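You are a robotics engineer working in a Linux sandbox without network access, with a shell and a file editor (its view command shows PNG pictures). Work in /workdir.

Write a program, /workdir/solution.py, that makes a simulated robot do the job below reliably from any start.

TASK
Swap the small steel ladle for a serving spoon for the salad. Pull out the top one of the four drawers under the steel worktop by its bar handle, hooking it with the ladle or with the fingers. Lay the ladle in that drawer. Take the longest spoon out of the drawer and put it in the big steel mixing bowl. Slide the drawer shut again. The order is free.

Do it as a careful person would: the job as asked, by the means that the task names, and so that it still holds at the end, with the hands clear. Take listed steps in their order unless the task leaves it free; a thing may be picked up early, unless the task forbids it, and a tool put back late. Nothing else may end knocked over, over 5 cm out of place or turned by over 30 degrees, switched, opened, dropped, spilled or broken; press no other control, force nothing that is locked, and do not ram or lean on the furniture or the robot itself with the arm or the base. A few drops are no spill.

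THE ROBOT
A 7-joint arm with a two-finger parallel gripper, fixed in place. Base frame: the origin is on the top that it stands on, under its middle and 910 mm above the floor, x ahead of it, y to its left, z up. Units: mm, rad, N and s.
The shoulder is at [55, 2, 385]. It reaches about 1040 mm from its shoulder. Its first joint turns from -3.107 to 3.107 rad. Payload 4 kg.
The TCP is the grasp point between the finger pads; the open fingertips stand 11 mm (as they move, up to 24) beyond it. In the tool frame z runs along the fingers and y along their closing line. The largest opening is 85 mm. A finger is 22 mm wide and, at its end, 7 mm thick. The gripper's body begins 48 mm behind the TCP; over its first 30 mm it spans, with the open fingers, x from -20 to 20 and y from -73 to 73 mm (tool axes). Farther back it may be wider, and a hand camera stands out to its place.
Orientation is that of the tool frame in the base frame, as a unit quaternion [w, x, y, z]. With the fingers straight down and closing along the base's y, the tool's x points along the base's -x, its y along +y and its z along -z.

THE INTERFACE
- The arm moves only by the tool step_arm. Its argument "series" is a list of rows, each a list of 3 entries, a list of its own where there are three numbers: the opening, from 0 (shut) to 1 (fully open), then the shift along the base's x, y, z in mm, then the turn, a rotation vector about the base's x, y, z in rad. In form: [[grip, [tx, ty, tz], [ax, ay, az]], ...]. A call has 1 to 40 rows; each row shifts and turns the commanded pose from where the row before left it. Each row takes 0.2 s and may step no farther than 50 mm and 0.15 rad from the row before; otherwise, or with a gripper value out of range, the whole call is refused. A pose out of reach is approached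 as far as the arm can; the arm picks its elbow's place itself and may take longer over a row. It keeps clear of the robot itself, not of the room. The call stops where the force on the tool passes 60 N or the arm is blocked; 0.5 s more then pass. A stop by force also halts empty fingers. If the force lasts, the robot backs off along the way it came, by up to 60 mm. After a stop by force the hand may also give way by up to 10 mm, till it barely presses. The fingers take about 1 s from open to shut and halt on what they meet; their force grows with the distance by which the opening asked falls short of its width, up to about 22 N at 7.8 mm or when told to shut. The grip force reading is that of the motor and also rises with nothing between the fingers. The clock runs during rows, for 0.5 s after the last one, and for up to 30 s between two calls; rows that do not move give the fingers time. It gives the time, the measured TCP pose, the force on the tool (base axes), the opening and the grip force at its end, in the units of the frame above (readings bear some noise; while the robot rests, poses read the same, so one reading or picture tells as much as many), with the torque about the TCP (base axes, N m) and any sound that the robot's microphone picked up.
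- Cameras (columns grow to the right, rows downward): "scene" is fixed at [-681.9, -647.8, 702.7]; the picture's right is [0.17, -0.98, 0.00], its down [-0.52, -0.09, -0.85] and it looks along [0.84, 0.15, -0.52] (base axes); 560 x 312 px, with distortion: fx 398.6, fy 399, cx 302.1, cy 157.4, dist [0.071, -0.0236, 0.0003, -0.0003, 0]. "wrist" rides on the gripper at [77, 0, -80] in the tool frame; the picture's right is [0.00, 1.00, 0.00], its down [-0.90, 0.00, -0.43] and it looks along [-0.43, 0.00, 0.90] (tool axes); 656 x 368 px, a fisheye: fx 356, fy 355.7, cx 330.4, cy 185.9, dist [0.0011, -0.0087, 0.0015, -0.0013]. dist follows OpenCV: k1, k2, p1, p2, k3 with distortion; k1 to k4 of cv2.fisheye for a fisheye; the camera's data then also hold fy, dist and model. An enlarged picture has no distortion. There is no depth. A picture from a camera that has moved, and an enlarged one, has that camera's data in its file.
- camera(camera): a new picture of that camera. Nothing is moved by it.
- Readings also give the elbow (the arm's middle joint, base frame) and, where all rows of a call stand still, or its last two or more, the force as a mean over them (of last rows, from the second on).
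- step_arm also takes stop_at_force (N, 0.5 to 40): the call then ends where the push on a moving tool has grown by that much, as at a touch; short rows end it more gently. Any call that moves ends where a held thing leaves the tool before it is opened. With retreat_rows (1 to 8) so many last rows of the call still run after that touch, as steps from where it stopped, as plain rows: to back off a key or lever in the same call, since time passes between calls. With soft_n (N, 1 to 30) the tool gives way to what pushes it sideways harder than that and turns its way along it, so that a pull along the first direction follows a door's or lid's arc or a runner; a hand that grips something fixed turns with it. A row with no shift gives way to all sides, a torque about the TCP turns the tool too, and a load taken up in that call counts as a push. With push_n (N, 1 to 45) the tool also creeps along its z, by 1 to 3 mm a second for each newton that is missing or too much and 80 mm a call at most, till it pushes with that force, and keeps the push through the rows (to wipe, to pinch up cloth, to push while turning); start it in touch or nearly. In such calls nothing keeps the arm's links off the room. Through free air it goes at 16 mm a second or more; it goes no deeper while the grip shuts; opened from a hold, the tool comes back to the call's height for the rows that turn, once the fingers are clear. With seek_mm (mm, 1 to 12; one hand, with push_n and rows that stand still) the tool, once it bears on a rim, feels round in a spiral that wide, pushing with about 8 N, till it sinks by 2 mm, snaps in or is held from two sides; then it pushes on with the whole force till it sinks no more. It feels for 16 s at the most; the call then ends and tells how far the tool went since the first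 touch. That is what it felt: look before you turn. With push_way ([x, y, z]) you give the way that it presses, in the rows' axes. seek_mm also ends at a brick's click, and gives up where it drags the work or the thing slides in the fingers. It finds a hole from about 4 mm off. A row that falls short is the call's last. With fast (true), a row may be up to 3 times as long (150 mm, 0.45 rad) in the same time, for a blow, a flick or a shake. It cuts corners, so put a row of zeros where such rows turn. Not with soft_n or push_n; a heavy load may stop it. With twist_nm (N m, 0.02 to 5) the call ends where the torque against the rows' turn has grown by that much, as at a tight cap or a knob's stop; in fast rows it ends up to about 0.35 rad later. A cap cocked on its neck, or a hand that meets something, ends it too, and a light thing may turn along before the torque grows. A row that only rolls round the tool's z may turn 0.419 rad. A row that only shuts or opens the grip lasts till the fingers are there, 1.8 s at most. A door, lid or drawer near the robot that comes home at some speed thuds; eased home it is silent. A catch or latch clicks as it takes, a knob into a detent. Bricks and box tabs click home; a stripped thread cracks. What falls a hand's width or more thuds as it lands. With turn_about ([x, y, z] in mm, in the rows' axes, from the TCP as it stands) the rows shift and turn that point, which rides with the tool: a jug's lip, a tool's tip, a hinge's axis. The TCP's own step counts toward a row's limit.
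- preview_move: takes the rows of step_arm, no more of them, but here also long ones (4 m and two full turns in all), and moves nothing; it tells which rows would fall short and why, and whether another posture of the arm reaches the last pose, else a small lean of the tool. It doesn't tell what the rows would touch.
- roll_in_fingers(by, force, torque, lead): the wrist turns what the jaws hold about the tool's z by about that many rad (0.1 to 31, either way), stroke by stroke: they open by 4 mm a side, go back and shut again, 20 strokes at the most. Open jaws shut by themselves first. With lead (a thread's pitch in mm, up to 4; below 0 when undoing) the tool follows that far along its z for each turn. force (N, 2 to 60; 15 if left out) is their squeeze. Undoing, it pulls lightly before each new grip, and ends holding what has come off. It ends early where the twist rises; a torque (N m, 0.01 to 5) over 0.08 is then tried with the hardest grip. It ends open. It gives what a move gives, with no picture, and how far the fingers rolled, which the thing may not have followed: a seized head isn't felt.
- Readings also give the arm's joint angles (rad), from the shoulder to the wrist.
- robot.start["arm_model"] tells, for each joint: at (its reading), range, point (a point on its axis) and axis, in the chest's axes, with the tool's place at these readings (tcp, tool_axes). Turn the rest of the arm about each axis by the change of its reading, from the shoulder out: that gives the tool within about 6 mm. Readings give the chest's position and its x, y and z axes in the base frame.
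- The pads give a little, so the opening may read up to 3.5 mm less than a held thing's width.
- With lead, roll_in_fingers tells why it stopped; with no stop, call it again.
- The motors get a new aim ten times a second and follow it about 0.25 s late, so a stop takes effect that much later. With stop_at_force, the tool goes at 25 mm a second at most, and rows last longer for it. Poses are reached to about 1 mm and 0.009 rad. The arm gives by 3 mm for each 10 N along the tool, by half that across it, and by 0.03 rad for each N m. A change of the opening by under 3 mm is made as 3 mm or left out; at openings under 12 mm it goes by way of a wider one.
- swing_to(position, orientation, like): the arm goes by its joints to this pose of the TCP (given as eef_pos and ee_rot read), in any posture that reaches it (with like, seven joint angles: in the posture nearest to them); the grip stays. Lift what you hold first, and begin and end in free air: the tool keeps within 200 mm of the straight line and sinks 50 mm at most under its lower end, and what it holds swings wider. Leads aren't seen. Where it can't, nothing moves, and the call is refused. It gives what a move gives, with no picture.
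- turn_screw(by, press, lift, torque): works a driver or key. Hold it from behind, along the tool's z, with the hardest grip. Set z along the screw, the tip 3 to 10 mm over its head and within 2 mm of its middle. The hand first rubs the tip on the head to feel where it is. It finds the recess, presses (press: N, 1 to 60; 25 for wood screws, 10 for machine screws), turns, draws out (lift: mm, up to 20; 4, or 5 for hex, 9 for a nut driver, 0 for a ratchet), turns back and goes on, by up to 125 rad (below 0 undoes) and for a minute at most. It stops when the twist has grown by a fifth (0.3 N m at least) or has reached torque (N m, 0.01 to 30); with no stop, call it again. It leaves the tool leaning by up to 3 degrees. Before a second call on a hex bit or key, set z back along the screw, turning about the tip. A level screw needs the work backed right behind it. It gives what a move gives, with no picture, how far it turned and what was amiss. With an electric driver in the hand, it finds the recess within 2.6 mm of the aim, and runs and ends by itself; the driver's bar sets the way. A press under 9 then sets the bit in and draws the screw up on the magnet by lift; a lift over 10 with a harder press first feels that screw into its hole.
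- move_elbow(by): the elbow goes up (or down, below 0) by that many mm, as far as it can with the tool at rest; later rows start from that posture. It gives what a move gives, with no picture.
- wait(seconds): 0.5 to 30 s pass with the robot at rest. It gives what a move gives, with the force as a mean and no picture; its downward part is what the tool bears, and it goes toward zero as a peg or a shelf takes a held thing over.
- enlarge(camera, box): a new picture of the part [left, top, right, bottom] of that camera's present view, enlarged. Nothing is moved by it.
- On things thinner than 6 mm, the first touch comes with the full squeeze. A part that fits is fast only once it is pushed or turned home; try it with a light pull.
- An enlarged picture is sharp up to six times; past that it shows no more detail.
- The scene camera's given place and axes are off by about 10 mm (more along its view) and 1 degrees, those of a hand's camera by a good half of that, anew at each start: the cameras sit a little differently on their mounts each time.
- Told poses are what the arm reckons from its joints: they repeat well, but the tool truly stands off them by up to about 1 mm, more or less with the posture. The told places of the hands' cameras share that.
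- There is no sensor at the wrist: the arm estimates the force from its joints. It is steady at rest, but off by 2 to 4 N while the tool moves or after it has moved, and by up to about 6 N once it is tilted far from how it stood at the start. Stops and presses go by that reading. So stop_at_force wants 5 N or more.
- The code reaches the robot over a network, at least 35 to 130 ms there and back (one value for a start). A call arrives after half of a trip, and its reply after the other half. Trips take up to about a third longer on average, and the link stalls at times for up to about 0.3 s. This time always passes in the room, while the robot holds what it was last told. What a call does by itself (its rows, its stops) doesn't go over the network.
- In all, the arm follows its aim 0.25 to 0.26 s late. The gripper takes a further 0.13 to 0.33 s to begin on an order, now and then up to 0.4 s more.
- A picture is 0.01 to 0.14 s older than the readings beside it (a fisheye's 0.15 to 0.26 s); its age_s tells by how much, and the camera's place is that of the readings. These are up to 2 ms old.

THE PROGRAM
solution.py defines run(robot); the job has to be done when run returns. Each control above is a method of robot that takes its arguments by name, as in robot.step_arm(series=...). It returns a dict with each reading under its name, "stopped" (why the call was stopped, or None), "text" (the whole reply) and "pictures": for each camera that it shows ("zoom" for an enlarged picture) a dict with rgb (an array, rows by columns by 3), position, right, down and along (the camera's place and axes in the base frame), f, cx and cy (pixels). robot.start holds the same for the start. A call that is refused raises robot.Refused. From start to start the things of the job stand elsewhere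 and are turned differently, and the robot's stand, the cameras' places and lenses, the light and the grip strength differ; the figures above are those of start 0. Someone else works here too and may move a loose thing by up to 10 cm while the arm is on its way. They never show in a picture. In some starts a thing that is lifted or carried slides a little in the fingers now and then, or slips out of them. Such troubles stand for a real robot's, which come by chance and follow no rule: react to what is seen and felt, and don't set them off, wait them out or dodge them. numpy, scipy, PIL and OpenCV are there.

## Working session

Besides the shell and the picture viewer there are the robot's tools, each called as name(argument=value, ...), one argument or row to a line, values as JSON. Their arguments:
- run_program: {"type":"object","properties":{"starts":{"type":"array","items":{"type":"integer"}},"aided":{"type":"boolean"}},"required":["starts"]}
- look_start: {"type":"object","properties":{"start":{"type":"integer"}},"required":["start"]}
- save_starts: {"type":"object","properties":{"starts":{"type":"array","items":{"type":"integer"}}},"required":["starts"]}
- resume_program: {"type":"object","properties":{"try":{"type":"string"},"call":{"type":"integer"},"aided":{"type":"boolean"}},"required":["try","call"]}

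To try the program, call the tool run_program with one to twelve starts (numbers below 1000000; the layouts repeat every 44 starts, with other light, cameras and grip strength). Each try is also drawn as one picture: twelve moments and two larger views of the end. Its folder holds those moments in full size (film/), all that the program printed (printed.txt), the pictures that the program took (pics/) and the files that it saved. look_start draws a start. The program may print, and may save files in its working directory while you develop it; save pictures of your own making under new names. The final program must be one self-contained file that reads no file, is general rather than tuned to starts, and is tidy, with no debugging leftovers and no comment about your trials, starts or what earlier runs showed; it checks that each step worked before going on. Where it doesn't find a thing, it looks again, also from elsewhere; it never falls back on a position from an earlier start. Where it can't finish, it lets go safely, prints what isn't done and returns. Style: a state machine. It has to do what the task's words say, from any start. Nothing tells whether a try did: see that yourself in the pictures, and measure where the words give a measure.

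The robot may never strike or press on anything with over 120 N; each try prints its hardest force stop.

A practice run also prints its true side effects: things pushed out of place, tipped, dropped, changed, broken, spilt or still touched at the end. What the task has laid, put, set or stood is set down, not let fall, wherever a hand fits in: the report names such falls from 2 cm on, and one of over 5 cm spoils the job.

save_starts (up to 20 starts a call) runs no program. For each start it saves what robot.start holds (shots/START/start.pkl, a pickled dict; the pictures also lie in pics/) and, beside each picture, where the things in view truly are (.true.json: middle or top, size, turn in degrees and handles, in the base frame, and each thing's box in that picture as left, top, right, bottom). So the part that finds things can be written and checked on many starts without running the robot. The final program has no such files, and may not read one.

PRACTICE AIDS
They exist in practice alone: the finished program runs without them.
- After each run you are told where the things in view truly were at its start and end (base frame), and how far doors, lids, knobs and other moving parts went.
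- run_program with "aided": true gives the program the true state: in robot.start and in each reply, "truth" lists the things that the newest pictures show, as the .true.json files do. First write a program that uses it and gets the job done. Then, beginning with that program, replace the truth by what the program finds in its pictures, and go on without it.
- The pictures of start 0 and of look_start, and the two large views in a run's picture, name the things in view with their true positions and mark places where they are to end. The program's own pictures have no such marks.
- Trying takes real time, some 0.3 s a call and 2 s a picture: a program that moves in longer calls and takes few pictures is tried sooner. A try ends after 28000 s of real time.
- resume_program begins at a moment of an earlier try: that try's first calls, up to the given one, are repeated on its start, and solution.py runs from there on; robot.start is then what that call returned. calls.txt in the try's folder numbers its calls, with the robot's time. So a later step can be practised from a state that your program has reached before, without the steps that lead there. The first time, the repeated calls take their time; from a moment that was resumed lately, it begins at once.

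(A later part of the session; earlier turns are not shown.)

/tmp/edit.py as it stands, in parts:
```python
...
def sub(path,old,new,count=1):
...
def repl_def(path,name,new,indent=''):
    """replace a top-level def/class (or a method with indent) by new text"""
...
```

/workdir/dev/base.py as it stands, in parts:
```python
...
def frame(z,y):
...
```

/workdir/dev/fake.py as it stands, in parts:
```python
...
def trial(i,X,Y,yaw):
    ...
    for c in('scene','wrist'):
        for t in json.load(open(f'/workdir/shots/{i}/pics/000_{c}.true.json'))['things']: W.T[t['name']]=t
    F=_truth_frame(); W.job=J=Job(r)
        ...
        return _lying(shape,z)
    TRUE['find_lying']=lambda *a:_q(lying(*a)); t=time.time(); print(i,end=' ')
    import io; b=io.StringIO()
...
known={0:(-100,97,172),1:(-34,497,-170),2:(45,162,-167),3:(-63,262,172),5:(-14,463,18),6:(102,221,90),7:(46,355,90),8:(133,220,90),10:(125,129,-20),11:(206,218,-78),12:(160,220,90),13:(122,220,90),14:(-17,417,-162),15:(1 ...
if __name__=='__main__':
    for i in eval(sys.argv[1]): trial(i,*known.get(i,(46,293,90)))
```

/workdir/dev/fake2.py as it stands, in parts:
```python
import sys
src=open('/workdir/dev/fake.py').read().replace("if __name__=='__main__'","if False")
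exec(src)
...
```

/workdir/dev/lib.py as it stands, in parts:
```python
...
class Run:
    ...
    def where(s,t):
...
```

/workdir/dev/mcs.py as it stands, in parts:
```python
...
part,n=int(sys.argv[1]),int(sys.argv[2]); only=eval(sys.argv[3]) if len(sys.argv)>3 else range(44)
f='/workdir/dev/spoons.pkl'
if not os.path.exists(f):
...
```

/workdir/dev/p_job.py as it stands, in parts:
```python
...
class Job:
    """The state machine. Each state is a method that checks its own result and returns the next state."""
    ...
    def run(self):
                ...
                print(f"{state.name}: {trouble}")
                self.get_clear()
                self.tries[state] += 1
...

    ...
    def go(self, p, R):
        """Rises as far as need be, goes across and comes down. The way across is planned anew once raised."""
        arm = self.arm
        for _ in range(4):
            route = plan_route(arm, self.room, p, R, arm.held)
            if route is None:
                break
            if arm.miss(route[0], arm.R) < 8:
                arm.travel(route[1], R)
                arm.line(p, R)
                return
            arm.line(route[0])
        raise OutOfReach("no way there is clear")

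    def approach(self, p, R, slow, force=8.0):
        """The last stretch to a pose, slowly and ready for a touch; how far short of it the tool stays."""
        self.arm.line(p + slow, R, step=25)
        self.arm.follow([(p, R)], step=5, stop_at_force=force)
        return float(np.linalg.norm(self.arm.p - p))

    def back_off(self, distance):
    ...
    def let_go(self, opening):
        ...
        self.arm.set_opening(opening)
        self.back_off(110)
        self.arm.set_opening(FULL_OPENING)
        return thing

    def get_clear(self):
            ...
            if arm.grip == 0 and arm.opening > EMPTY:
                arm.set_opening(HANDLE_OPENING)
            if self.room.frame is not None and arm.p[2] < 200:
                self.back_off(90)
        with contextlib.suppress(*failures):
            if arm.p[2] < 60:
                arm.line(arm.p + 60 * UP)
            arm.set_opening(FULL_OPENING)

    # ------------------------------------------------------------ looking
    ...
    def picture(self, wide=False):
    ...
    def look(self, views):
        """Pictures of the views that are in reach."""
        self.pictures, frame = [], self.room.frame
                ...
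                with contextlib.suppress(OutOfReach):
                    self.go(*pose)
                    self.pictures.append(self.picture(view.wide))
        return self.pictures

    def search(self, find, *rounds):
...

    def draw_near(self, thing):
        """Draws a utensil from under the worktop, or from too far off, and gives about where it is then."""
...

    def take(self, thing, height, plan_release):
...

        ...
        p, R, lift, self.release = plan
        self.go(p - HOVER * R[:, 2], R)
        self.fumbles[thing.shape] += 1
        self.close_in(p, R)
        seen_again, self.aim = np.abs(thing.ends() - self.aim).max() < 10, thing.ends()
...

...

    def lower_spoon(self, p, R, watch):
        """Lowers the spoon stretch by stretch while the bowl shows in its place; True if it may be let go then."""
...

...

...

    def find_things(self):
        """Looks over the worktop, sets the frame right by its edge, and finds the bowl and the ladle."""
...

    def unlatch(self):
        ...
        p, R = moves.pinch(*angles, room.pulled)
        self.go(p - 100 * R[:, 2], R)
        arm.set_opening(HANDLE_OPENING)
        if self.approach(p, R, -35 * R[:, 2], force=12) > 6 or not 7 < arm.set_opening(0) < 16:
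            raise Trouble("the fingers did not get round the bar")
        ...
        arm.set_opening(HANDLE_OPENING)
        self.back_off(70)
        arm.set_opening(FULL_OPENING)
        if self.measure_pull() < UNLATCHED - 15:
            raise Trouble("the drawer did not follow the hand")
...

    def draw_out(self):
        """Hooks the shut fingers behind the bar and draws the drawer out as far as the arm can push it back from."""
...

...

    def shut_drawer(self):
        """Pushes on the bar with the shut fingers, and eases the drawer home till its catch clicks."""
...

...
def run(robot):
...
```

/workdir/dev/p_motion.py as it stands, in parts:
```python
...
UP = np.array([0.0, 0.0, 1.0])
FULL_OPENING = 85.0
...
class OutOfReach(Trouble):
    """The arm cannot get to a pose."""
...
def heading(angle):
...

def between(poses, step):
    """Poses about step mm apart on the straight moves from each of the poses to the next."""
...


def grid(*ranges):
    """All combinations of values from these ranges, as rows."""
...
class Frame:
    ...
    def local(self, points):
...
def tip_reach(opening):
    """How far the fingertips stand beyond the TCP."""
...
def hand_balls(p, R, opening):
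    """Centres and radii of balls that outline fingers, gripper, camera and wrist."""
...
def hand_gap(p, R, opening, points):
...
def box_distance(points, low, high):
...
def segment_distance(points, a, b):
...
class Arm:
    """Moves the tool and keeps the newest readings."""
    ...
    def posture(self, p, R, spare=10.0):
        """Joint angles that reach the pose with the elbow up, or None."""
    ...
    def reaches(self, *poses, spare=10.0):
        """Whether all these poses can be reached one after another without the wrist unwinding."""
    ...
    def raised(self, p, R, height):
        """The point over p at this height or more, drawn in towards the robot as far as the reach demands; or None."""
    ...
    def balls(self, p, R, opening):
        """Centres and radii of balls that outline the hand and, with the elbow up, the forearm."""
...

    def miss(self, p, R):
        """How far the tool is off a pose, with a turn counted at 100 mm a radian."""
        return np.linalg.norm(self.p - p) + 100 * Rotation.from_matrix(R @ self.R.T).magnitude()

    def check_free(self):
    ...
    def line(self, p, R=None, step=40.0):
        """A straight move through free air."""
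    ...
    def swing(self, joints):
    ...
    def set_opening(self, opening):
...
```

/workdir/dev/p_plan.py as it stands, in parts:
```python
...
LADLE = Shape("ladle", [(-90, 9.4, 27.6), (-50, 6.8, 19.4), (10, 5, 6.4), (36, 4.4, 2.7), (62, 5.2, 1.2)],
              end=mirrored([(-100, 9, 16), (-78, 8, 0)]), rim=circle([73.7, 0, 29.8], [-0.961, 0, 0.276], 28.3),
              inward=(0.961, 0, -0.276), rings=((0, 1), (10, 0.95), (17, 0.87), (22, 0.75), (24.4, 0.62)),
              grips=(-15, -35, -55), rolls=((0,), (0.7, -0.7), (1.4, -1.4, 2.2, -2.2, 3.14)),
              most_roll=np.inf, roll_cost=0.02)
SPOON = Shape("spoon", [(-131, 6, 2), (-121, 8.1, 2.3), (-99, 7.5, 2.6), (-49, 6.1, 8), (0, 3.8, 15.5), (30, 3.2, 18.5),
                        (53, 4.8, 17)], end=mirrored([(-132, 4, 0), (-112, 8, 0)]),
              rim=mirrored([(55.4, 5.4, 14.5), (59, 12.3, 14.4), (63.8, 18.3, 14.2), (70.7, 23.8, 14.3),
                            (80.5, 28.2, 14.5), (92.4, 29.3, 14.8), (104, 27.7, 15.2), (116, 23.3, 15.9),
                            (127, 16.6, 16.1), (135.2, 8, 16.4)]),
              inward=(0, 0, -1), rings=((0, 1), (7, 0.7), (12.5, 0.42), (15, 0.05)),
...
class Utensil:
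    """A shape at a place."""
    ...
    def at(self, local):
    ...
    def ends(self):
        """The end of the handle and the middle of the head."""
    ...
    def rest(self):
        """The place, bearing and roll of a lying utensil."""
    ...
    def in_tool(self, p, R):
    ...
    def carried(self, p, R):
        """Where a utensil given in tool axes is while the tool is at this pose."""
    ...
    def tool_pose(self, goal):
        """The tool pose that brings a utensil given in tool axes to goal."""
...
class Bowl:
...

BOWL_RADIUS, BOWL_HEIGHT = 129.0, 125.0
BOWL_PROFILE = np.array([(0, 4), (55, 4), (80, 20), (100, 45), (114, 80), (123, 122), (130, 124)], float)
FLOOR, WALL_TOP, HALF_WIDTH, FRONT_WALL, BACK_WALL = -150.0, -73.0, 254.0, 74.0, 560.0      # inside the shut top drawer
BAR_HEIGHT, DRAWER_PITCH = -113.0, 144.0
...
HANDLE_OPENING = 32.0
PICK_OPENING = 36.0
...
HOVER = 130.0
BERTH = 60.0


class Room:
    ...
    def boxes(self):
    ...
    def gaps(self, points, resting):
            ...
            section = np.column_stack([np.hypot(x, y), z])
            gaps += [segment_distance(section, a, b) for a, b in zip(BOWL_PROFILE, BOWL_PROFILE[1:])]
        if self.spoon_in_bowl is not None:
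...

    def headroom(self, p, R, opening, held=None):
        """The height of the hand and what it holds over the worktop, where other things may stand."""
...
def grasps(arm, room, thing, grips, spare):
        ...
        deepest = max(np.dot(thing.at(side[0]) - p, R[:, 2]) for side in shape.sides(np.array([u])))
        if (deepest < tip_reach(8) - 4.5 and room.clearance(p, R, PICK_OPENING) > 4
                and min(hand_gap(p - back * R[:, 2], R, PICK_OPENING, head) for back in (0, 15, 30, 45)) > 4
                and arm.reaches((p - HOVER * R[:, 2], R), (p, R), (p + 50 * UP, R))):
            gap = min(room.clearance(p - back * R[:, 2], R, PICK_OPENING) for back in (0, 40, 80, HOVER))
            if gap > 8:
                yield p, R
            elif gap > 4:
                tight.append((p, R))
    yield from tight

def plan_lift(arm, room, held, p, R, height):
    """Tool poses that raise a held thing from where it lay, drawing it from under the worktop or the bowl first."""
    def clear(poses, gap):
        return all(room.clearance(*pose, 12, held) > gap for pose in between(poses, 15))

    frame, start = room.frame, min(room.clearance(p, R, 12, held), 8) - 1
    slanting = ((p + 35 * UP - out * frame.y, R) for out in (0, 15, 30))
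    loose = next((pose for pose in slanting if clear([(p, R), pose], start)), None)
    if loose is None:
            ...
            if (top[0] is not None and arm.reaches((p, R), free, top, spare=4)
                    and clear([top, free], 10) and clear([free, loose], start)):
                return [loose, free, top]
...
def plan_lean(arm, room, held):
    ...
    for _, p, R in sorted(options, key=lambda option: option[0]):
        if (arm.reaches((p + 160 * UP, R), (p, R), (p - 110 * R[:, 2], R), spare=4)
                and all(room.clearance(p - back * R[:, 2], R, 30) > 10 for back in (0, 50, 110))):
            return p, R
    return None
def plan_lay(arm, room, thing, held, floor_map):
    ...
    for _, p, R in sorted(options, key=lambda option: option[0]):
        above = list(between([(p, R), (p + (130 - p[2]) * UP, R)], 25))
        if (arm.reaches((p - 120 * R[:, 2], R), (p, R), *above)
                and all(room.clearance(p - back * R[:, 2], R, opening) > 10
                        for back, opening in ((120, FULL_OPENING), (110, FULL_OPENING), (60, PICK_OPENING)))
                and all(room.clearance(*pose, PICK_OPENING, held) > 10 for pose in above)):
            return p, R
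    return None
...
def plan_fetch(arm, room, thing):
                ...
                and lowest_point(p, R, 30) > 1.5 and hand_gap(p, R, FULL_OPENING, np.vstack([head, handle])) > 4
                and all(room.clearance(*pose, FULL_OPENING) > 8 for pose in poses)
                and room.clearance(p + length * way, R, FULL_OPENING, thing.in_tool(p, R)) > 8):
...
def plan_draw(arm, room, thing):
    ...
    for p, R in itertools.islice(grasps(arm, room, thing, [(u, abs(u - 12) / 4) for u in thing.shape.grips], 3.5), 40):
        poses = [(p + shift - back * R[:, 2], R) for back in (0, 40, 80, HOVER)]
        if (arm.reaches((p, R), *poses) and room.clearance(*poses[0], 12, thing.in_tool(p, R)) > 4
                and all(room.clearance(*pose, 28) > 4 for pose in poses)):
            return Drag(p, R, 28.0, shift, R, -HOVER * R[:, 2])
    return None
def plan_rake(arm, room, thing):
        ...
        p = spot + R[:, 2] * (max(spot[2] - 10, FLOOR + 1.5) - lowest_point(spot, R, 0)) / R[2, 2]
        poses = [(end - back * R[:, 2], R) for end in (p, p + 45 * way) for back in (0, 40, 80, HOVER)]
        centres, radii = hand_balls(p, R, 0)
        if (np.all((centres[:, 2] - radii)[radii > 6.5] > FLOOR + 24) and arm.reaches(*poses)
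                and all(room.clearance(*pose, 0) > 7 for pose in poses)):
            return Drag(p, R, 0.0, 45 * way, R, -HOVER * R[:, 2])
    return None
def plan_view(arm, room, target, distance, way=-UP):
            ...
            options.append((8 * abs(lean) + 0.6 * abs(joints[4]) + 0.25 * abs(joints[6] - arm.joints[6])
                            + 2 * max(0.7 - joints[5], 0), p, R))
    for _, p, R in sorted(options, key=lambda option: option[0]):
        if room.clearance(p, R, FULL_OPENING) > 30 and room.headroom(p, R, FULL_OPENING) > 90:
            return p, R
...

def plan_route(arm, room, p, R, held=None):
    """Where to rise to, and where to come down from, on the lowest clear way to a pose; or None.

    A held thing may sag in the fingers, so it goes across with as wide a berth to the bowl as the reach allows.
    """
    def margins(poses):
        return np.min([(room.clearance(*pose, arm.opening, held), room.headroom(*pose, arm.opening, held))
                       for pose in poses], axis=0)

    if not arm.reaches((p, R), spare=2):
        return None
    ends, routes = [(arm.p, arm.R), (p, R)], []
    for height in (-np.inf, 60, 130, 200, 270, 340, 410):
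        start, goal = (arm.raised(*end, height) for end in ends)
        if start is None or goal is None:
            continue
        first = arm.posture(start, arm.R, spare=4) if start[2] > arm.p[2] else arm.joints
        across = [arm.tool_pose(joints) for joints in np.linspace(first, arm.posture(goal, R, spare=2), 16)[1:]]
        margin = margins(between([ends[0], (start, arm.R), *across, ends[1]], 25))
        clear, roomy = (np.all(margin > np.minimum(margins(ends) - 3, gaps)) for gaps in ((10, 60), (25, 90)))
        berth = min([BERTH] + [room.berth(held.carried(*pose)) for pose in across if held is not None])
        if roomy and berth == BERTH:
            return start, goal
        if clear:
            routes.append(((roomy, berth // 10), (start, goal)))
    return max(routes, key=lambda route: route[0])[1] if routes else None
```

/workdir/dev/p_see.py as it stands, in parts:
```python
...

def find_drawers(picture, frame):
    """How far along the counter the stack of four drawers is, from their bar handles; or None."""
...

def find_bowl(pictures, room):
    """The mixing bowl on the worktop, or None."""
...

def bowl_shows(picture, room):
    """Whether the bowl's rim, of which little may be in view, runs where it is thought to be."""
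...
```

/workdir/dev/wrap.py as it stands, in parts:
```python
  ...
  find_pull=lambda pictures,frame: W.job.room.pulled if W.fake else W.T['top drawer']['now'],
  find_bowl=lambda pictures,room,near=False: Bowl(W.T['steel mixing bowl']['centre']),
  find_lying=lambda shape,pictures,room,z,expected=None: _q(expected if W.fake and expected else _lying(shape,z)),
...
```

View /workdir/dev/m.png

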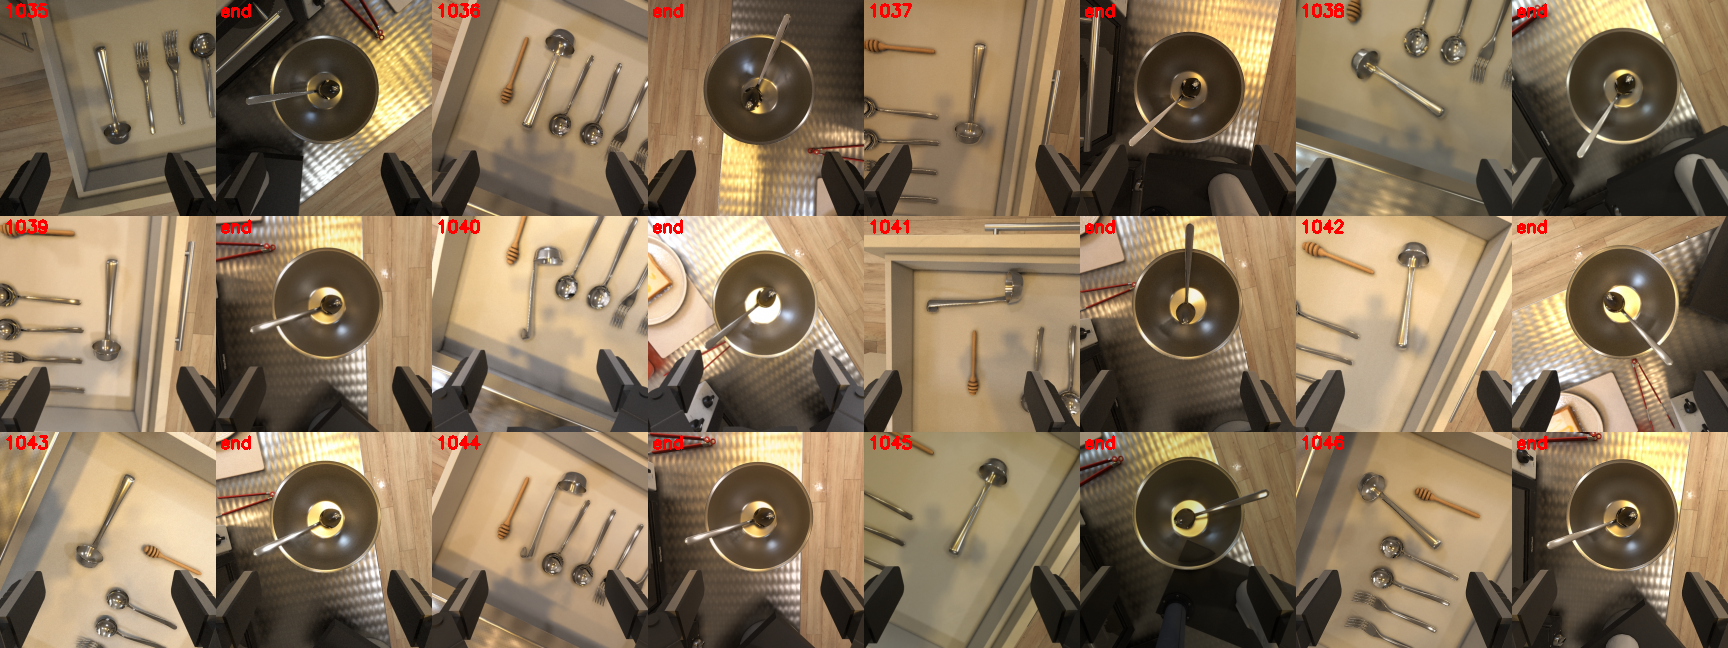

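```bash
cd /workdir && cat > dev/sweep.py <<'E'
"""sweep.py part n [layouts]: whole job on a fake robot with a moved bowl or ladle; least gaps of all motions"""
import sys,io
exec(open('/workdir/dev/fake.py').read().replace("if __name__=='__main__'","if False"))
part,N=int(sys.argv[1]),int(sys.argv[2]); only=eval(sys.argv[3]) if len(sys.argv)>3 else range(44)
KS=eval(os.environ.get('KS','None')) or range(N)
def dense(arm,p,R,o):
    c,r=arm.balls(p,R,o); i,j=np.nonzero(np.triu(np.linalg.norm(c[:,None]-c,axis=2)<42,1))
    y=(c-p)@R[:,1]; z=(c-p)@R[:,2]; k=((y[i]*y[j]>=0)|(z[i]<-60))&(r[i]<20)&(r[j]<20); i,j=i[k],j[k]
    return np.vstack([c,(c[i]+c[j])/2]),np.append(r,np.minimum(r[i],r[j]))
def bowl_gap(B,P):
    x,y,z=((P-B.foot)@B.axes).T; s=np.column_stack([np.hypot(x,y),z])
    return np.min([segment_distance(s,a,b) for a,b in zip(BOWL_PROFILE,BOWL_PROFILE[1:])],axis=0)
class Checked(Fake):
    def check(s,poses,o):
        J=W.job; a,room=J.arm,J.room
        if room.frame is None: return
        f=sys._getframe(2); names=[]
        while f: names.append(f.f_code.co_name); f=f.f_back
        who=W.state+':'+next((n for n in('look','get_clear','go','let_go','lower_spoon','close_in','draw_near','take') if n in names),'')
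        for p,R in poses:
            c,r=dense(a,p,R,o); g={'bowl':(bowl_gap(s.bowl,c)-r).min()}
            if a.held is not None and 'lower_spoon' not in names: g['held-bowl']=bowl_gap(s.bowl,a.held.carried(p,R).at(a.held.shape.points)).min()
            if room.spoon_in_bowl is not None: g['spoon']=(segment_distance(c,*room.spoon_in_bowl.ends())-8-r).min()
            if W.state not in('survey','find_drawer') and not(W.state in('unlatch','draw_out','shut_drawer') and 'go' not in names):
                L=room.frame.local(c); B=room.boxes()[:-1]; big=r>5.5
                g['box']=min((box_distance(L,lo,hi)-r)[big if k==0 else slice(None)].min() for k,(lo,hi) in enumerate(B))
            for k,v in g.items():
                if v<s.least.get((k,who),99): s.least[k,who]=v
    def step_arm(s,series,stop_at_force=None):
        a=W.job.arm; p,R=a.p.copy(),a.R.copy(); poses=[(p,R)]; o0=a.opening
        for g,t,w in series: p=p+t; R=Rotation.from_rotvec(w).as_matrix()@R; poses.append((p,R))
        r=super().step_arm(series,stop_at_force)
        if len(series)==1:
            for o in np.linspace(o0,r['opening'],6): s.check(poses[:1],o)
        else: s.check(between([poses[0],*poses[1::max(len(poses)//8,1)],poses[-1]],6),r['opening'])
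        return r
    def swing_to(s,position,orientation,like):
        a=W.job.arm; s.check([a.tool_pose(q) for q in np.linspace(a.joints,like,3+int(60*np.abs(a.joints-like)[:6].max()))],a.opening)
        return super().swing_to(position,orientation,like)
SP=pickle.load(open('/workdir/dev/spoons.pkl','rb'))
def trial(i,k):
    r=Checked(i); r.least={}; W.T={}; W.finds=[]; rng=np.random.default_rng([i,k])
    for c in('scene','wrist'):
        for t in json.load(open(f'/workdir/shots/{i}/pics/000_{c}.true.json'))['things']: W.T[t['name']]=t
    F=_truth_frame(); W.job=J=Job(r); B0=r.bowl=Bowl(W.T['steel mixing bowl']['centre']); L=_lying(LADLE,0.); sh=J.arm.shoulder
    X,Y,yaw,_=SP[i][-1] if i in SP else (*known[i],0)
    while k:
        if k%2: b,th=Bowl(B0.foot+rng.uniform(60,100)*heading(rng.uniform(0,6.3))),L
        else:
            pl,be,_=L.rest(); b,th=B0,Utensil.lying(LADLE,pl*[1,1,0]+rng.uniform(40,100)*heading(rng.uniform(0,6.3)),be+rng.normal()*.25,rng.choice([0,0,.61,.9,1.55,1.55])*rng.choice([-1,1]))
        P=th.at(LADLE.points); y=F.local(P)[:,1]
        if (80<F.local(b.foot)[1]<300 and np.hypot(*(b.foot-sh)[:2])>225 and y.min()>EDGE and y.max()<330 and np.hypot(*(P-b.foot).T[:2]).min()>115 and np.hypot(*(P-sh).T[:2]).min()>100): r.bowl,L=b,th; break
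    def lying(shape,pictures,room,z,expected=None):
        if expected:
            if r.dragged is not None: expected=r.dragged; r.dragged=None
            return expected
        if shape is SPOON: return Utensil.lying(SPOON,F.at(X,Y-room.pulled,FLOOR),np.arctan2(F.x[1],F.x[0])+np.radians(yaw)) if z<0 else None
        return L if z==0 else None
    TRUE['find_lying']=lambda *a:_q(lying(*a)); TRUE['find_bowl']=lambda *a:B0 if W.state=='find_things' else r.bowl; TRUE['bowl_shows']=lambda *a:True
    t=time.time(); b=io.StringIO()
    with contextlib.redirect_stdout(b): J.run()
    out=list(dict.fromkeys(b.getvalue().strip().split('\n')))
    low=[f'{a} {w} {v:.0f}' for (a,w),v in r.least.items() if v<dict(box=3,spoon=8).get(a,8)]
    print((i,k),'' if out==['Done.'] else out,low,[n for n in r.notes if isinstance(n,str)] or '',r.rows,round(time.time()-t),flush=True)
for n,(i,k) in enumerate(itertools.product(only,KS)):
    if (i+k//2)%2==part or part==2: trial(i,k)
E
export OMP_NUM_THREADS=1; mkdir -p /tmp/old && (timeout 550 python dev/sweep.py 0 3 > /tmp/s0.txt 2>&1 & timeout 550 python dev/sweep.py 1 3 > /tmp/s1.txt 2>&1; wait); cat /tmp/s0.txt /tmp/s1.txt | cut -c1-250
```

```text
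(0, 0)  []  1078 14
(0, 1)  []  1067 14
(1, 2)  [] ['lay_ladle'] 1149 22
(2, 0)  []  1103 11
(2, 1)  []  1090 11
(3, 2)  []  1066 8
(4, 0)  []  1003 10
(4, 1)  []  1011 11
(5, 2)  ['box take_spoon:draw_near 3', 'box take_spoon:close_in 2']  1201 27
(6, 0)  []  1200 15
(6, 1)  []  1208 12
(7, 2)  []  1131 10
(8, 0)  []  1050 11
(8, 1)  []  1050 9
(9, 2)  []  1072 12
(10, 0)  []  1134 13
(10, 1)  []  1136 13
(11, 2)  []  1118 13
(12, 0)  []  1171 11
(12, 1)  []  1177 12
(13, 2)  []  1042 12
(14, 0)  []  1140 13
(14, 1)  ['held-bowl lay_ladle:go 8']  1151 12
(15, 2)  []  1111 9
(16, 0)  []  1102 9
(0, 2)  []  1079 14
(1, 0)  []  1186 22
```

```bash
cd /workdir && export OMP_NUM_THREADS=1; python - <<'E'
exec(open('/workdir/dev/edit.py').read())
f='/workdir/dev/sweep.py'
sub(f,"and y.min()>EDGE and y.max()<330 and","and (k%2 or y.min()>EDGE and y.max()<330) and")
sub(f,"    while k:\n","    for _ in range(300*(k>0)):\n")
sub(f,"    with contextlib.redirect_stdout(b): J.run()","""    signal.alarm(int(os.environ.get('T',100)))
    try:
        with contextlib.redirect_stdout(b): J.run()
    except TimeoutError: print('TIMEOUT',W.state,F.local(r.bowl.foot).round(),file=b)
    signal.alarm(0)""")
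sub(f,"import sys,io","import sys,io,signal\ndef _late(*a): raise TimeoutError\nsignal.signal(signal.SIGALRM,_late)")
E
(KS="[1,3]" T=60 timeout 570 python dev/sweep.py 0 0 > /tmp/s0.txt 2>&1 & KS="[1,3]" T=60 timeout 570 python dev/sweep.py 1 0 > /tmp/s1.txt 2>&1; wait); wc -l /tmp/s?.txt; cat /tmp/s0.txt /tmp/s1.txt | grep -v ')  \[\]  [0-9]' | cut -c1-250
```

```text
  41 /tmp/s0.txt
  44 /tmp/s1.txt
  85 total
(5, 3)  ['box take_spoon:draw_near 3', 'box take_spoon:close_in 2']  1196 29
(7, 3) ['TAKE_SPOON: the spoon is out of reach', 'TIMEOUT take_spoon [-442.  252.    0.]'] []  912 60
(14, 1)  ['held-bowl lay_ladle:go 8']  1151 13
(18, 1)  ['bowl unlatch:look 5', 'bowl unlatch:go -5'] ['lay_ladle'] 1014 11
(20, 1)  ['bowl unlatch:go -6', 'bowl put_spoon:let_go 7']  1014 14
(21, 3)  [] ['lay_ladle'] 1010 13
(29, 3) ['LAY_LADLE: no way there is clear', 'Not done: the ladle is not in the drawer.'] ['bowl unlatch:go -6', 'bowl shut_drawer:look 6'] ['take_ladle', 'lay_ladle'] 1847 37
(5, 1)  ['box take_spoon:draw_near 3', 'box take_spoon:close_in 2']  1207 29
(20, 3)  ['bowl put_spoon:let_go 7']  1012 10
(21, 1)  [] ['lay_ladle'] 981 8
(28, 3)  ['bowl take_ladle:go 2', 'bowl take_ladle:close_in 2']  1089 14
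(29, 1)  [] ['take_ladle', 'lay_ladle'] 1200 14
(41, 1)  ['bowl unlatch:go 7', 'bowl shut_drawer:look 7', 'bowl shut_drawer: 5']  1032 10
```

```bash
cd /workdir && export OMP_NUM_THREADS=1; grep -n "FULL_OPENING\|BERTH\|berth" dev/p_*n.py dev/p_job.py dev/p_see.py | grep -v "_v[0-9]"; python - <<'E'
exec(open('/workdir/dev/edit.py').read())
# ---- room
sub(P,"BERTH = 60.0\n","SAG = 35.0                  # how far a held thing may come to hang out of place\n")
repl_def(P,'berth','''
    def berth(self, p, R, opening, held=None):
        """The gap from the hand and what it holds to the bowl, which, if empty, may by now stand 100 mm aside."""
        if self.bowl is None:
            return np.inf
        centres, radii = hand_balls(p, R, opening)
        if held is not None:
            points = held.carried(p, R).at(held.shape.points)
            centres, radii = np.vstack([centres, points]), np.append(radii, np.full(len(points), SAG))
        x, y, z = (centres - self.bowl.top).T
        beside = np.maximum(np.hypot(x, y) - BOWL_RADIUS - 100 * (self.spoon_in_bowl is None),
                            EDGE - BOWL_OVERHANG - self.frame.local(centres)[:, 1])
        return (np.where((beside > 0) & (z > 0), np.hypot(beside, z), np.maximum(beside, z)) - radii).min()
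''','    ')
sub(P,"BOWL_RADIUS, BOWL_HEIGHT = 129.0, 125.0\n","BOWL_RADIUS, BOWL_HEIGHT = 129.0, 125.0\nBOWL_OVERHANG = 75.0        # how far its rim stands out over its foot\n")
sub(P,"gaps += [segment_distance(section, a, b) for a, b in","gaps += [segment_distance(section, a, b) - 3 for a, b in")
sub(P,'''    def headroom(''','''    def clear(self, poses, opening, gap, held=None):
        """Whether the hand with what it holds keeps this gap all along the straight moves through these poses."""
        return all(self.clearance(*pose, opening, held) > gap for pose in itertools.chain(poses, between(poses, 8)))

    def headroom(''')
# ---- grasps
sub(P,'''        if (deepest < tip_reach(8) - 4.5 and room.clearance(p, R, PICK_OPENING) > 4
                and min(hand_gap(p - back * R[:, 2], R, PICK_OPENING, head) for back in (0, 15, 30, 45)) > 4
                and arm.reaches((p - HOVER * R[:, 2], R), (p, R), (p + 50 * UP, R))):
            gap = min(room.clearance(p - back * R[:, 2], R, PICK_OPENING) for back in (0, 40, 80, HOVER))
            if gap > 8:
                yield p, R
            elif gap > 4:
                tight.append((p, R))
''','''        way_out = retreat(p, R, HOVER)
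        if (deepest < tip_reach(8) - 4.5 and room.clear(way_out, PICK_OPENING, 4)
                and min(hand_gap(p - back * R[:, 2], R, PICK_OPENING, head) for back in (0, 15, 30, 45)) > 4
                and arm.reaches(*way_out[::-1], (p + 50 * UP, R))):
            if room.clear(way_out, PICK_OPENING, 8):
                yield p, R
            else:
                tight.append((p, R))
''')
sub(M,'''def grid(''','''def retreat(p, R, distance):
    """A tool pose, and the pose this far back from it."""
    return [(p, R), (p - distance * R[:, 2], R)]


def grid(''')
sub(M,'''def between(''','''def pose_distance(a, b):
    """How far apart two poses are, with a turn counted at 100 mm a radian."""
    return np.linalg.norm(a[0] - b[0]) + 100 * np.arccos(np.clip((np.vdot(a[1], b[1]) - 1) / 2, -1, 1))


def between(''')
repl_def(M,'miss','''
    def miss(self, p, R):
        return pose_distance((self.p, self.R), (p, R))
''','    ')
# ---- lift
sub(P,'''    def clear(poses, gap):
        return all(room.clearance(*pose, 12, held) > gap for pose in between(poses, 15))

''','')
sub(P,"if clear([(p, R), pose], start))","if room.clear([(p, R), pose], 12, start, held))")
sub(P,"and clear([top, free], 10) and clear([free, loose], start)):","and room.clear([top, free], 12, 10, held) and room.clear([free, loose], 12, start, held)):")
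# ---- lean, lay
sub(P,'''        if (arm.reaches((p + 160 * UP, R), (p, R), (p - 110 * R[:, 2], R), spare=4)
                and all(room.clearance(p - back * R[:, 2], R, 30) > 10 for back in (0, 50, 110))):
''','''        way = [(p + 160 * UP, R), *retreat(p, R, 110)]
        if arm.reaches(*way, spare=4) and room.clear(way, 30, 7):
''')
sub(P,'''        above = list(between([(p, R), (p + (130 - p[2]) * UP, R)], 25))
        if (arm.reaches((p - 120 * R[:, 2], R), (p, R), *above)
                and all(room.clearance(p - back * R[:, 2], R, opening) > 10
                        for back, opening in ((120, FULL_OPENING), (110, FULL_OPENING), (60, PICK_OPENING)))
                and all(room.clearance(*pose, PICK_OPENING, held) > 10 for pose in above)):
''','''        way_in, way_out = [(p + (130 - p[2]) * UP, R), (p + 20 * UP, R)], retreat(p, R, 120)
        if (arm.reaches(*between(way_in, 25), *way_out) and room.clear(way_out, PICK_OPENING, 4)
                and room.clear(way_in, PICK_OPENING, 10, held)):
''')
# ---- drags
sub(P,"and all(room.clearance(*pose, FULL_OPENING) > 8 for pose in poses)","and room.clear(poses, FULL_OPENING, 6)")
sub(P,'''        poses = [(p + shift - back * R[:, 2], R) for back in (0, 40, 80, HOVER)]
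        if (arm.reaches((p, R), *poses) and room.clearance(*poses[0], 12, thing.in_tool(p, R)) > 4
                and all(room.clearance(*pose, 28) > 4 for pose in poses)):
''','''        poses = [(p, R), *retreat(p + shift, R, HOVER)]
        if arm.reaches(*poses) and room.clearance(*poses[1], 12, thing.in_tool(p, R)) > 4 and room.clear(poses, 28, 4):
''')
sub(P,"poses = [(end - back * R[:, 2], R) for end in (p, p + 45 * way) for back in (0, 40, 80, HOVER)]","poses = retreat(p, R, HOVER)[::-1] + retreat(p + 45 * way, R, HOVER)")
sub(P,'''        if (np.all((centres[:, 2] - radii)[radii > 6.5] > FLOOR + 24) and arm.reaches(*poses)
                and all(room.clearance(*pose, 0) > 7 for pose in poses)):
''','''        if np.all((centres[:, 2] - radii)[radii > 6.5] > FLOOR + 24) and arm.reaches(*poses) and room.clear(poses, 0, 7):
''')
# ---- view, route
sub(P,"+ 2 * max(0.7 - joints[5], 0), p, R))\n    for _, p, R in sorted(options, key=lambda option: option[0]):\n        if room.clearance(p, R, FULL","+ 2 * max(0.7 - joints[5], 0) + max(1 - room.berth(p, R, FULL_OPENING) / 20, 0), p, R))\n    for _, p, R in sorted(options, key=lambda option: option[0]):\n        if room.clearance(p, R, FULL")
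repl_def(P,'plan_route','''
def plan_route(arm, room, p, R, held=None):
    """Where to rise to, and where to come down from, on the lowest roomy way to a pose, else the roomiest; or None.

    Close to its ends a way may be about as tight as they are.
    """
    def gaps(poses):
        measures = room.clearance, room.headroom, room.berth
        return np.array([[measure(*pose, arm.opening, held) for measure in measures] for pose in poses])

    if not arm.reaches((p, R), spare=2) or room.clearance(p, R, arm.opening, held) < 0:
        return None
    ends, routes = [(arm.p, arm.R), (p, R)], []
    at_ends = gaps(ends) - 3
    for height in (-np.inf, 60, 130, 200, 270, 340, 410):
        start, goal = (arm.raised(*end, height) for end in ends)
        if start is None or goal is None:
            continue
        first = arm.posture(start, arm.R, spare=4) if start[2] > arm.p[2] else arm.joints
        across = [arm.tool_pose(joints) for joints in np.linspace(first, arm.posture(goal, R, spare=2), 16)[1:]]
        poses = list(between([ends[0], (start, arm.R), *across, ends[1]], 15))
        on_way = gaps(poses)
        if np.all(on_way > np.minimum(at_ends.min(axis=0), (10, 60, -np.inf))):
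            from_ends = np.array([[[pose_distance(pose, end)] for end in ends] for pose in poses])
            wanted = np.minimum((at_ends + 0.25 * from_ends).min(axis=1), (25, 90, 25))
            lack = np.maximum(wanted - on_way, 0).sum(axis=0) @ (3, 1, 1)
            routes.append((lack + 10 * len(routes), start, goal))
            if lack < 10:
                break
    return min(routes, key=lambda route: route[0])[1:] if routes else None
''')
# ---- job
sub(J,'''        self.back_off(110)
        self.arm.set_opening(FULL_OPENING)
        return thing''','''        self.back_off(110)
        return thing''')
sub(J,'''                arm.line(arm.p + 60 * UP)
            arm.set_opening(FULL_OPENING)
''','''                arm.line(arm.p + 60 * UP)
''')
sub(J,'''                    self.go(*pose)
                    self.pictures''','''                    self.go(*pose)
                    if self.arm.held is None and self.arm.grip < 1:
                        self.arm.set_opening(FULL_OPENING)
                    self.pictures''')
sub(J,'''"""Pictures of the views that are in reach."""''','''"""Pictures of the views that are in reach. Empty fingers open wide there, to be out of the picture."""''')
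sub(J,'''step=25)
        arm.set_opening(FULL_OPENING)
''','''step=25)
''',0)
sub(J,'''        self.go(p - HOVER * R[:, 2], R)
''','''        arm.set_opening(PICK_OPENING)
        self.go(p - HOVER * R[:, 2], R)
''')
sub(J,'''        self.go(p - 100 * R[:, 2], R)
        arm.set_opening(HANDLE_OPENING)
''','''        arm.set_opening(HANDLE_OPENING)
        self.go(p - 100 * R[:, 2], R)
''')
sub(J,"        self.back_off(70)\n        arm.set_opening(FULL_OPENING)\n","        self.back_off(70)\n")
sub(J,"        self.back_off(110)\n        arm.set_opening(FULL_OPENING)\n","        self.back_off(110)\n")
sub(J,"        for _ in range(4):\n            route = plan_route","        for _ in range(7):\n            route = plan_route")
E
grep -n "FULL_OPENING" dev/p_job.py; awk 'length>120' dev/p_plan.py dev/p_job.py dev/p_motion.py; KS="[3]" timeout 200 python dev/sweep.py 2 0 "[28,29,20,18]"
```

```text
dev/p_motion.py:14:FULL_OPENING = 85.0
dev/p_motion.py:98:    return 24.0 - 13.0 * (opening / FULL_OPENING) ** 2
dev/p_motion.py:104:    share = opening / FULL_OPENING
dev/p_motion.py:151:        self.grip = min(robot.start["opening"] / FULL_OPENING, 1.0)
dev/p_motion.py:276:        self.grip = float(np.clip(opening / FULL_OPENING, 0, 1))
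dev/p_plan.py:129:BERTH = 60.0
dev/p_plan.py:196:    def berth(self, thing):
dev/p_plan.py:355:                        for back, opening in ((120, FULL_OPENING), (110, FULL_OPENING), (60, PICK_OPENING)))
dev/p_plan.py:381:                and lowest_point(p, R, 30) > 1.5 and hand_gap(p, R, FULL_OPENING, np.vstack([head, handle])) > 4
dev/p_plan.py:382:                and all(room.clearance(*pose, FULL_OPENING) > 8 for pose in poses)
dev/p_plan.py:383:                and room.clearance(p + length * way, R, FULL_OPENING, thing.in_tool(p, R)) > 8):
dev/p_plan.py:384:            return Drag(p, R, FULL_OPENING, length * way, last_R, 80 * UP)
dev/p_plan.py:442:        if room.clearance(p, R, FULL_OPENING) > 30 and room.headroom(p, R, FULL_OPENING) > 90:
dev/p_plan.py:450:    A held thing may sag in the fingers, so it goes across with as wide a berth to the bowl as the reach allows.
dev/p_plan.py:467:        berth = min([BERTH] + [room.berth(held.carried(*pose)) for pose in across if held is not None])
dev/p_plan.py:468:        if roomy and berth == BERTH:
dev/p_plan.py:471:            routes.append(((roomy, berth // 10), (start, goal)))
dev/p_job.py:92:        self.arm.set_opening(FULL_OPENING)
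dev/p_job.py:117:            arm.set_opening(FULL_OPENING)
dev/p_job.py:268:        arm.set_opening(FULL_OPENING)
dev/p_job.py:397:        arm.set_opening(FULL_OPENING)
dev/p_job.py:420:        arm.set_opening(FULL_OPENING)
dev/p_job.py:502:        arm.set_opening(FULL_OPENING)
143:                        self.arm.set_opening(FULL_OPENING)
        if np.all((centres[:, 2] - radii)[radii > 6.5] > FLOOR + 24) and arm.reaches(*poses) and room.clear(poses, 0, 7):
(28, 3)  ['bowl take_ladle:close_in 8']  1096 10
(29, 3) ['LAY_LADLE: no way there is clear', 'Not done: the ladle is not in the drawer.'] [] ['take_ladle', 'lay_ladle'] 1815 32
(20, 3)  []  1005 12
(18, 3)  []  999 9
```

```bash
cd /workdir && export OMP_NUM_THREADS=1; python - <<'E'
exec(open('/workdir/dev/edit.py').read())
sub(P,'''        if np.all((centres[:, 2] - radii)[radii > 6.5] > FLOOR + 24) and arm.reaches(*poses) and room.clear(poses, 0, 7):
''','''        over_others = np.all((centres[:, 2] - radii)[radii > 6.5] > FLOOR + 24)
        if over_others and arm.reaches(*poses) and room.clear(poses, 0, 7):
''')
E
cat > /tmp/a.py <<'E'
import sys; sys.argv=['',2,0,'[]']
exec(open('/workdir/dev/sweep.py').read())
_pr=plan_route
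def plan_route(arm,room,p,R,held=None):
    r=_pr(arm,room,p,R,held); F=room.frame
    if r is None and not hasattr(W,'seen'):
        W.seen=1; e=sys.stderr
        print('bowl',F.local(room.bowl.foot).round(),'spoon',F.local(room.spoon_in_bowl.ends()).round(),'sh',F.local(arm.shoulder).round(),file=e)
        print('from',F.local(arm.p).round(),(arm.R[:,2]@F.axes).round(2),arm.joints.round(2),'to',F.local(p).round(),(R[:,2]@F.axes).round(2),arm.posture(p,R).round(2),room.clearance(p,R,11,held),room.clearance(arm.p,arm.R,11,held),file=e)
        for h in (-np.inf,60,130,200,270,340,410):
            s,g=(arm.raised(*x,h) for x in((arm.p,arm.R),(p,R)))
            if s is None or g is None: print(h,s,g,file=e); continue
            first=arm.posture(s,arm.R,4) if s[2]>arm.p[2] else arm.joints
            ac=[arm.tool_pose(j) for j in np.linspace(first,arm.posture(g,R,2),16)]
            print(h,[int(room.clearance(*q,11,held)) for q in ac],[int(min(999,room.headroom(*q,11,held))) for q in ac],file=e)
    return r
trial(29,3)
E
timeout 200 python /tmp/a.py
```

```text
(29, 3) ['LAY_LADLE: no way there is clear', 'Not done: the ladle is not in the drawer.'] [] ['take_ladle', 'lay_ladle'] 1815 34bowl [-62. 110.   0.] spoon [[ 98.  55. 160.]
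 [-77. 115.  30.]] sh [-590.  118.  385.]
from [346. 164. 110.] [ 0.78 -0.11 -0.61] [0.12 1.44 0.   0.6  0.8  0.28 0.14] to [ -64. -133.  130.] [ 0.78  0.16 -0.61] [-0.81  0.96  0.    1.95 -1.95  0.81 -2.34] 65.67476603533034 96.12952028078399
-inf [96, 66, 22, -13, -22, -3, -2, -2, -10, -6, -6, -9, 6, 22, 39, 65] [80, 37, 8, -6, -7, -12, -9, 5, 27, 90, 999, 999, 999, 999, 999, 999]
60 [96, 66, 22, -13, -22, -3, -2, -2, -10, -6, -6, -9, 6, 22, 39, 65] [80, 37, 8, -6, -7, -12, -9, 5, 27, 90, 999, 999, 999, 999, 999, 999]
130 [116, 76, 31, -8, -21, -2, -2, -7, -13, -9, -7, -9, 5, 22, 38, 65] [100, 55, 25, 9, 1, 0, 2, 9, 29, 90, 999, 999, 999, 999, 999, 999]
200 [122, 66, 25, 8, -6, -12, -1, 1, -2, 6, 14, 19, 11, 21, 50, 89] [170, 128, 100, 86, 77, 85, 90, 105, 135, 193, 999, 999, 999, 999, 999, 999]
270 [143, 87, 34, -7, -3, 10, 14, 34, 51, 34, 25, 36, 57, 80, 105, 129] [240, 199, 173, 161, 162, 168, 177, 195, 237, 277, 999, 999, 999, 999, 999, 999]
340 [995.51801199  46.04948069 340.        ] None
410 [995.51801199  46.04948069 410.        ] None
```

```bash
cd /workdir && export OMP_NUM_THREADS=1; python - <<'E'
exec(open('/workdir/dev/edit.py').read())
repl_def(M,'travel','''
    def travel(self, p, R, arch=0.0):
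        """A move through free air; a long one goes by the joints, since on a straight line the elbow may swing out."""
        goal = self.posture(p, R, spare=2.0)
        if goal is None:
            raise OutOfReach("a pose is out of reach")
        change = np.abs(goal - self.joints)
        if change.max() > 0.3 or arch:
            count = 1 + int(max(change[:6].max() / 0.7, change[6] / 1.3))
            for joints in joint_path(self.joints, goal, arch, count + count % 2 * (arch > 0)):
                self.swing(joints)
        self.line(p, R)
''','    ')
sub(M,'''def retreat(''','''def joint_path(first, last, arch, count):
    """So many postures on the way from first to last, with the arm raised at its shoulder by arch half way."""
    shares = np.arange(1, count + 1)[:, None] / count
    return first + shares * (last - first) - arch * (1 - np.abs(2 * shares - 1)) * np.eye(7)[1]


def retreat(''')
sub(P,"    for height in (-np.inf, 60, 130, 200, 270, 340, 410):\n","    for arch, height in itertools.product((0.0, 0.3), (-np.inf, 60, 130, 200, 270, 340, 410)):\n")
sub(P,"for joints in np.linspace(first, arm.posture(goal, R, spare=2), 16)[1:]]","for joints in joint_path(first, arm.posture(goal, R, spare=2), arch, 16)]")
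sub(P,"routes.append((lack + 10 * len(routes), start, goal))","routes.append((lack + 10 * len(routes), Route(start, arch, goal)))")
sub(P,"return min(routes, key=lambda route: route[0])[1:] if routes else None","return min(routes, key=lambda route: route[0])[1] if routes else None")
sub(P,'''def plan_route(arm, room, p, R, held=None):
    """Where to rise to, and where to come down from, on the lowest roomy way to a pose, else the roomiest; or None.
''','''# A way to a pose: the place to rise to, the arch of the way across, and the place to come down from.
Route = collections.namedtuple("Route", "start arch goal")


def plan_route(arm, room, p, R, held=None):
    """The lowest roomy route to a pose, else the roomiest; or None.
''')
sub(J,'''            if arm.miss(route[0], arm.R) < 8:
                arm.travel(route[1], R)''','''            if arm.miss(route.start, arm.R) < 8:
                arm.travel(route.goal, R, route.arch)''')
sub(J,"arm.line(route[0])","arm.line(route.start)")
f='/workdir/dev/sweep.py'
sub(f,"SP=pickle","""_travel=Arm.travel
def _tr(s,p,R,arch=0.):
    if arch: s.robot.notes.append('arch '+W.state)
    _travel(s,p,R,arch)
Arm.travel=_tr
SP=pickle""")
E
(KS="[0,1,2,3]" T=100 timeout 1700 python dev/sweep.py 0 0 > /tmp/s0.txt 2>&1 & KS="[0,1,2,3]" T=100 timeout 1700 python dev/sweep.py 1 0 > /tmp/s1.txt 2>&1; wait); wc -l /tmp/s?.txt; cat /tmp/s0.txt /tmp/s1.txt | grep -v ')  \[\]  [0-9]' | cut -c1-250
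```

```text
Still running in the background as job /tmp/bash_jobs.1000/ba7ba7ca8db6 (pid 15814).
```

```bash
cat /tmp/bash_jobs.1000/ba7ba7ca8db6/stdout /tmp/bash_jobs.1000/ba7ba7ca8db6/stderr
```

```text
  88 /tmp/s0.txt
  88 /tmp/s1.txt
 176 total
(1, 2)  [] ['lay_ladle'] 1189 19
(1, 3)  [] ['arch take_spoon'] 1189 21
(2, 1)  [] ['arch shut_drawer'] 1088 10
(4, 0)  [] ['arch unlatch'] 1004 9
(4, 1)  [] ['arch unlatch'] 1012 10
(7, 3) ['TAKE_SPOON: the spoon is out of reach', 'TIMEOUT take_spoon [-442.  252.    0.]'] []  1030 100
(8, 1)  [] ['arch shut_drawer'] 1048 10
(14, 1)  [] ['arch take_spoon'] 1261 13
(18, 0)  [] ['arch unlatch'] 997 10
(18, 1)  [] ['arch unlatch', 'lay_ladle'] 1003 13
(20, 1)  [] ['arch shut_drawer'] 1003 14
(21, 3)  [] ['lay_ladle'] 1005 10
(28, 0)  [] ['arch unlatch'] 1133 16
(28, 1)  [] ['arch unlatch', 'arch shut_drawer'] 1140 14
(29, 3)  [] ['take_ladle', 'arch lay_ladle', 'arch shut_drawer'] 1188 16
(30, 0)  [] ['arch unlatch'] 1099 11
(30, 1)  [] ['arch unlatch'] 1102 10
(31, 2)  [] ['arch unlatch', 'lay_ladle'] 1032 10
(31, 3)  [] ['arch unlatch'] 1000 9
(32, 0)  [] ['arch unlatch'] 1036 9
(32, 1)  [] ['arch unlatch'] 1025 9
(39, 3)  [] ['arch put_spoon'] 1132 11
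(41, 2)  [] ['arch unlatch', 'arch shut_drawer'] 1009 9
(41, 3)  [] ['arch unlatch'] 1045 9
(4, 2)  [] ['arch unlatch'] 1033 10
(4, 3)  [] ['arch unlatch'] 1009 10
(18, 2)  [] ['arch unlatch'] 988 9
(18, 3)  [] ['arch unlatch'] 1004 10
(20, 3)  [] ['arch shut_drawer'] 1009 14
(21, 0)  [] ['lay_ladle'] 1002 10
(21, 1)  [] ['lay_ladle'] 976 10
(28, 2)  [] ['arch unlatch'] 1091 19
(28, 3)  ['bowl take_ladle:close_in 8'] ['arch unlatch'] 1100 13
(29, 0)  [] ['take_ladle'] 1212 16
(29, 1)  [] ['arch put_spoon', 'take_ladle', 'lay_ladle'] 1182 15
(30, 2)  [] ['arch unlatch'] 1109 15
(30, 3)  [] ['arch unlatch'] 1111 15
(31, 0)  [] ['arch unlatch'] 999 11
(31, 1)  [] ['arch unlatch'] 995 10
(32, 2)  [] ['arch unlatch'] 1034 10
(32, 3)  [] ['arch unlatch'] 1044 10
(41, 0)  [] ['arch unlatch', 'arch shut_drawer'] 1032 11
(41, 1)  ['bowl shut_drawer:look 7', 'bowl shut_drawer: 5'] ['arch unlatch'] 1030 14
```

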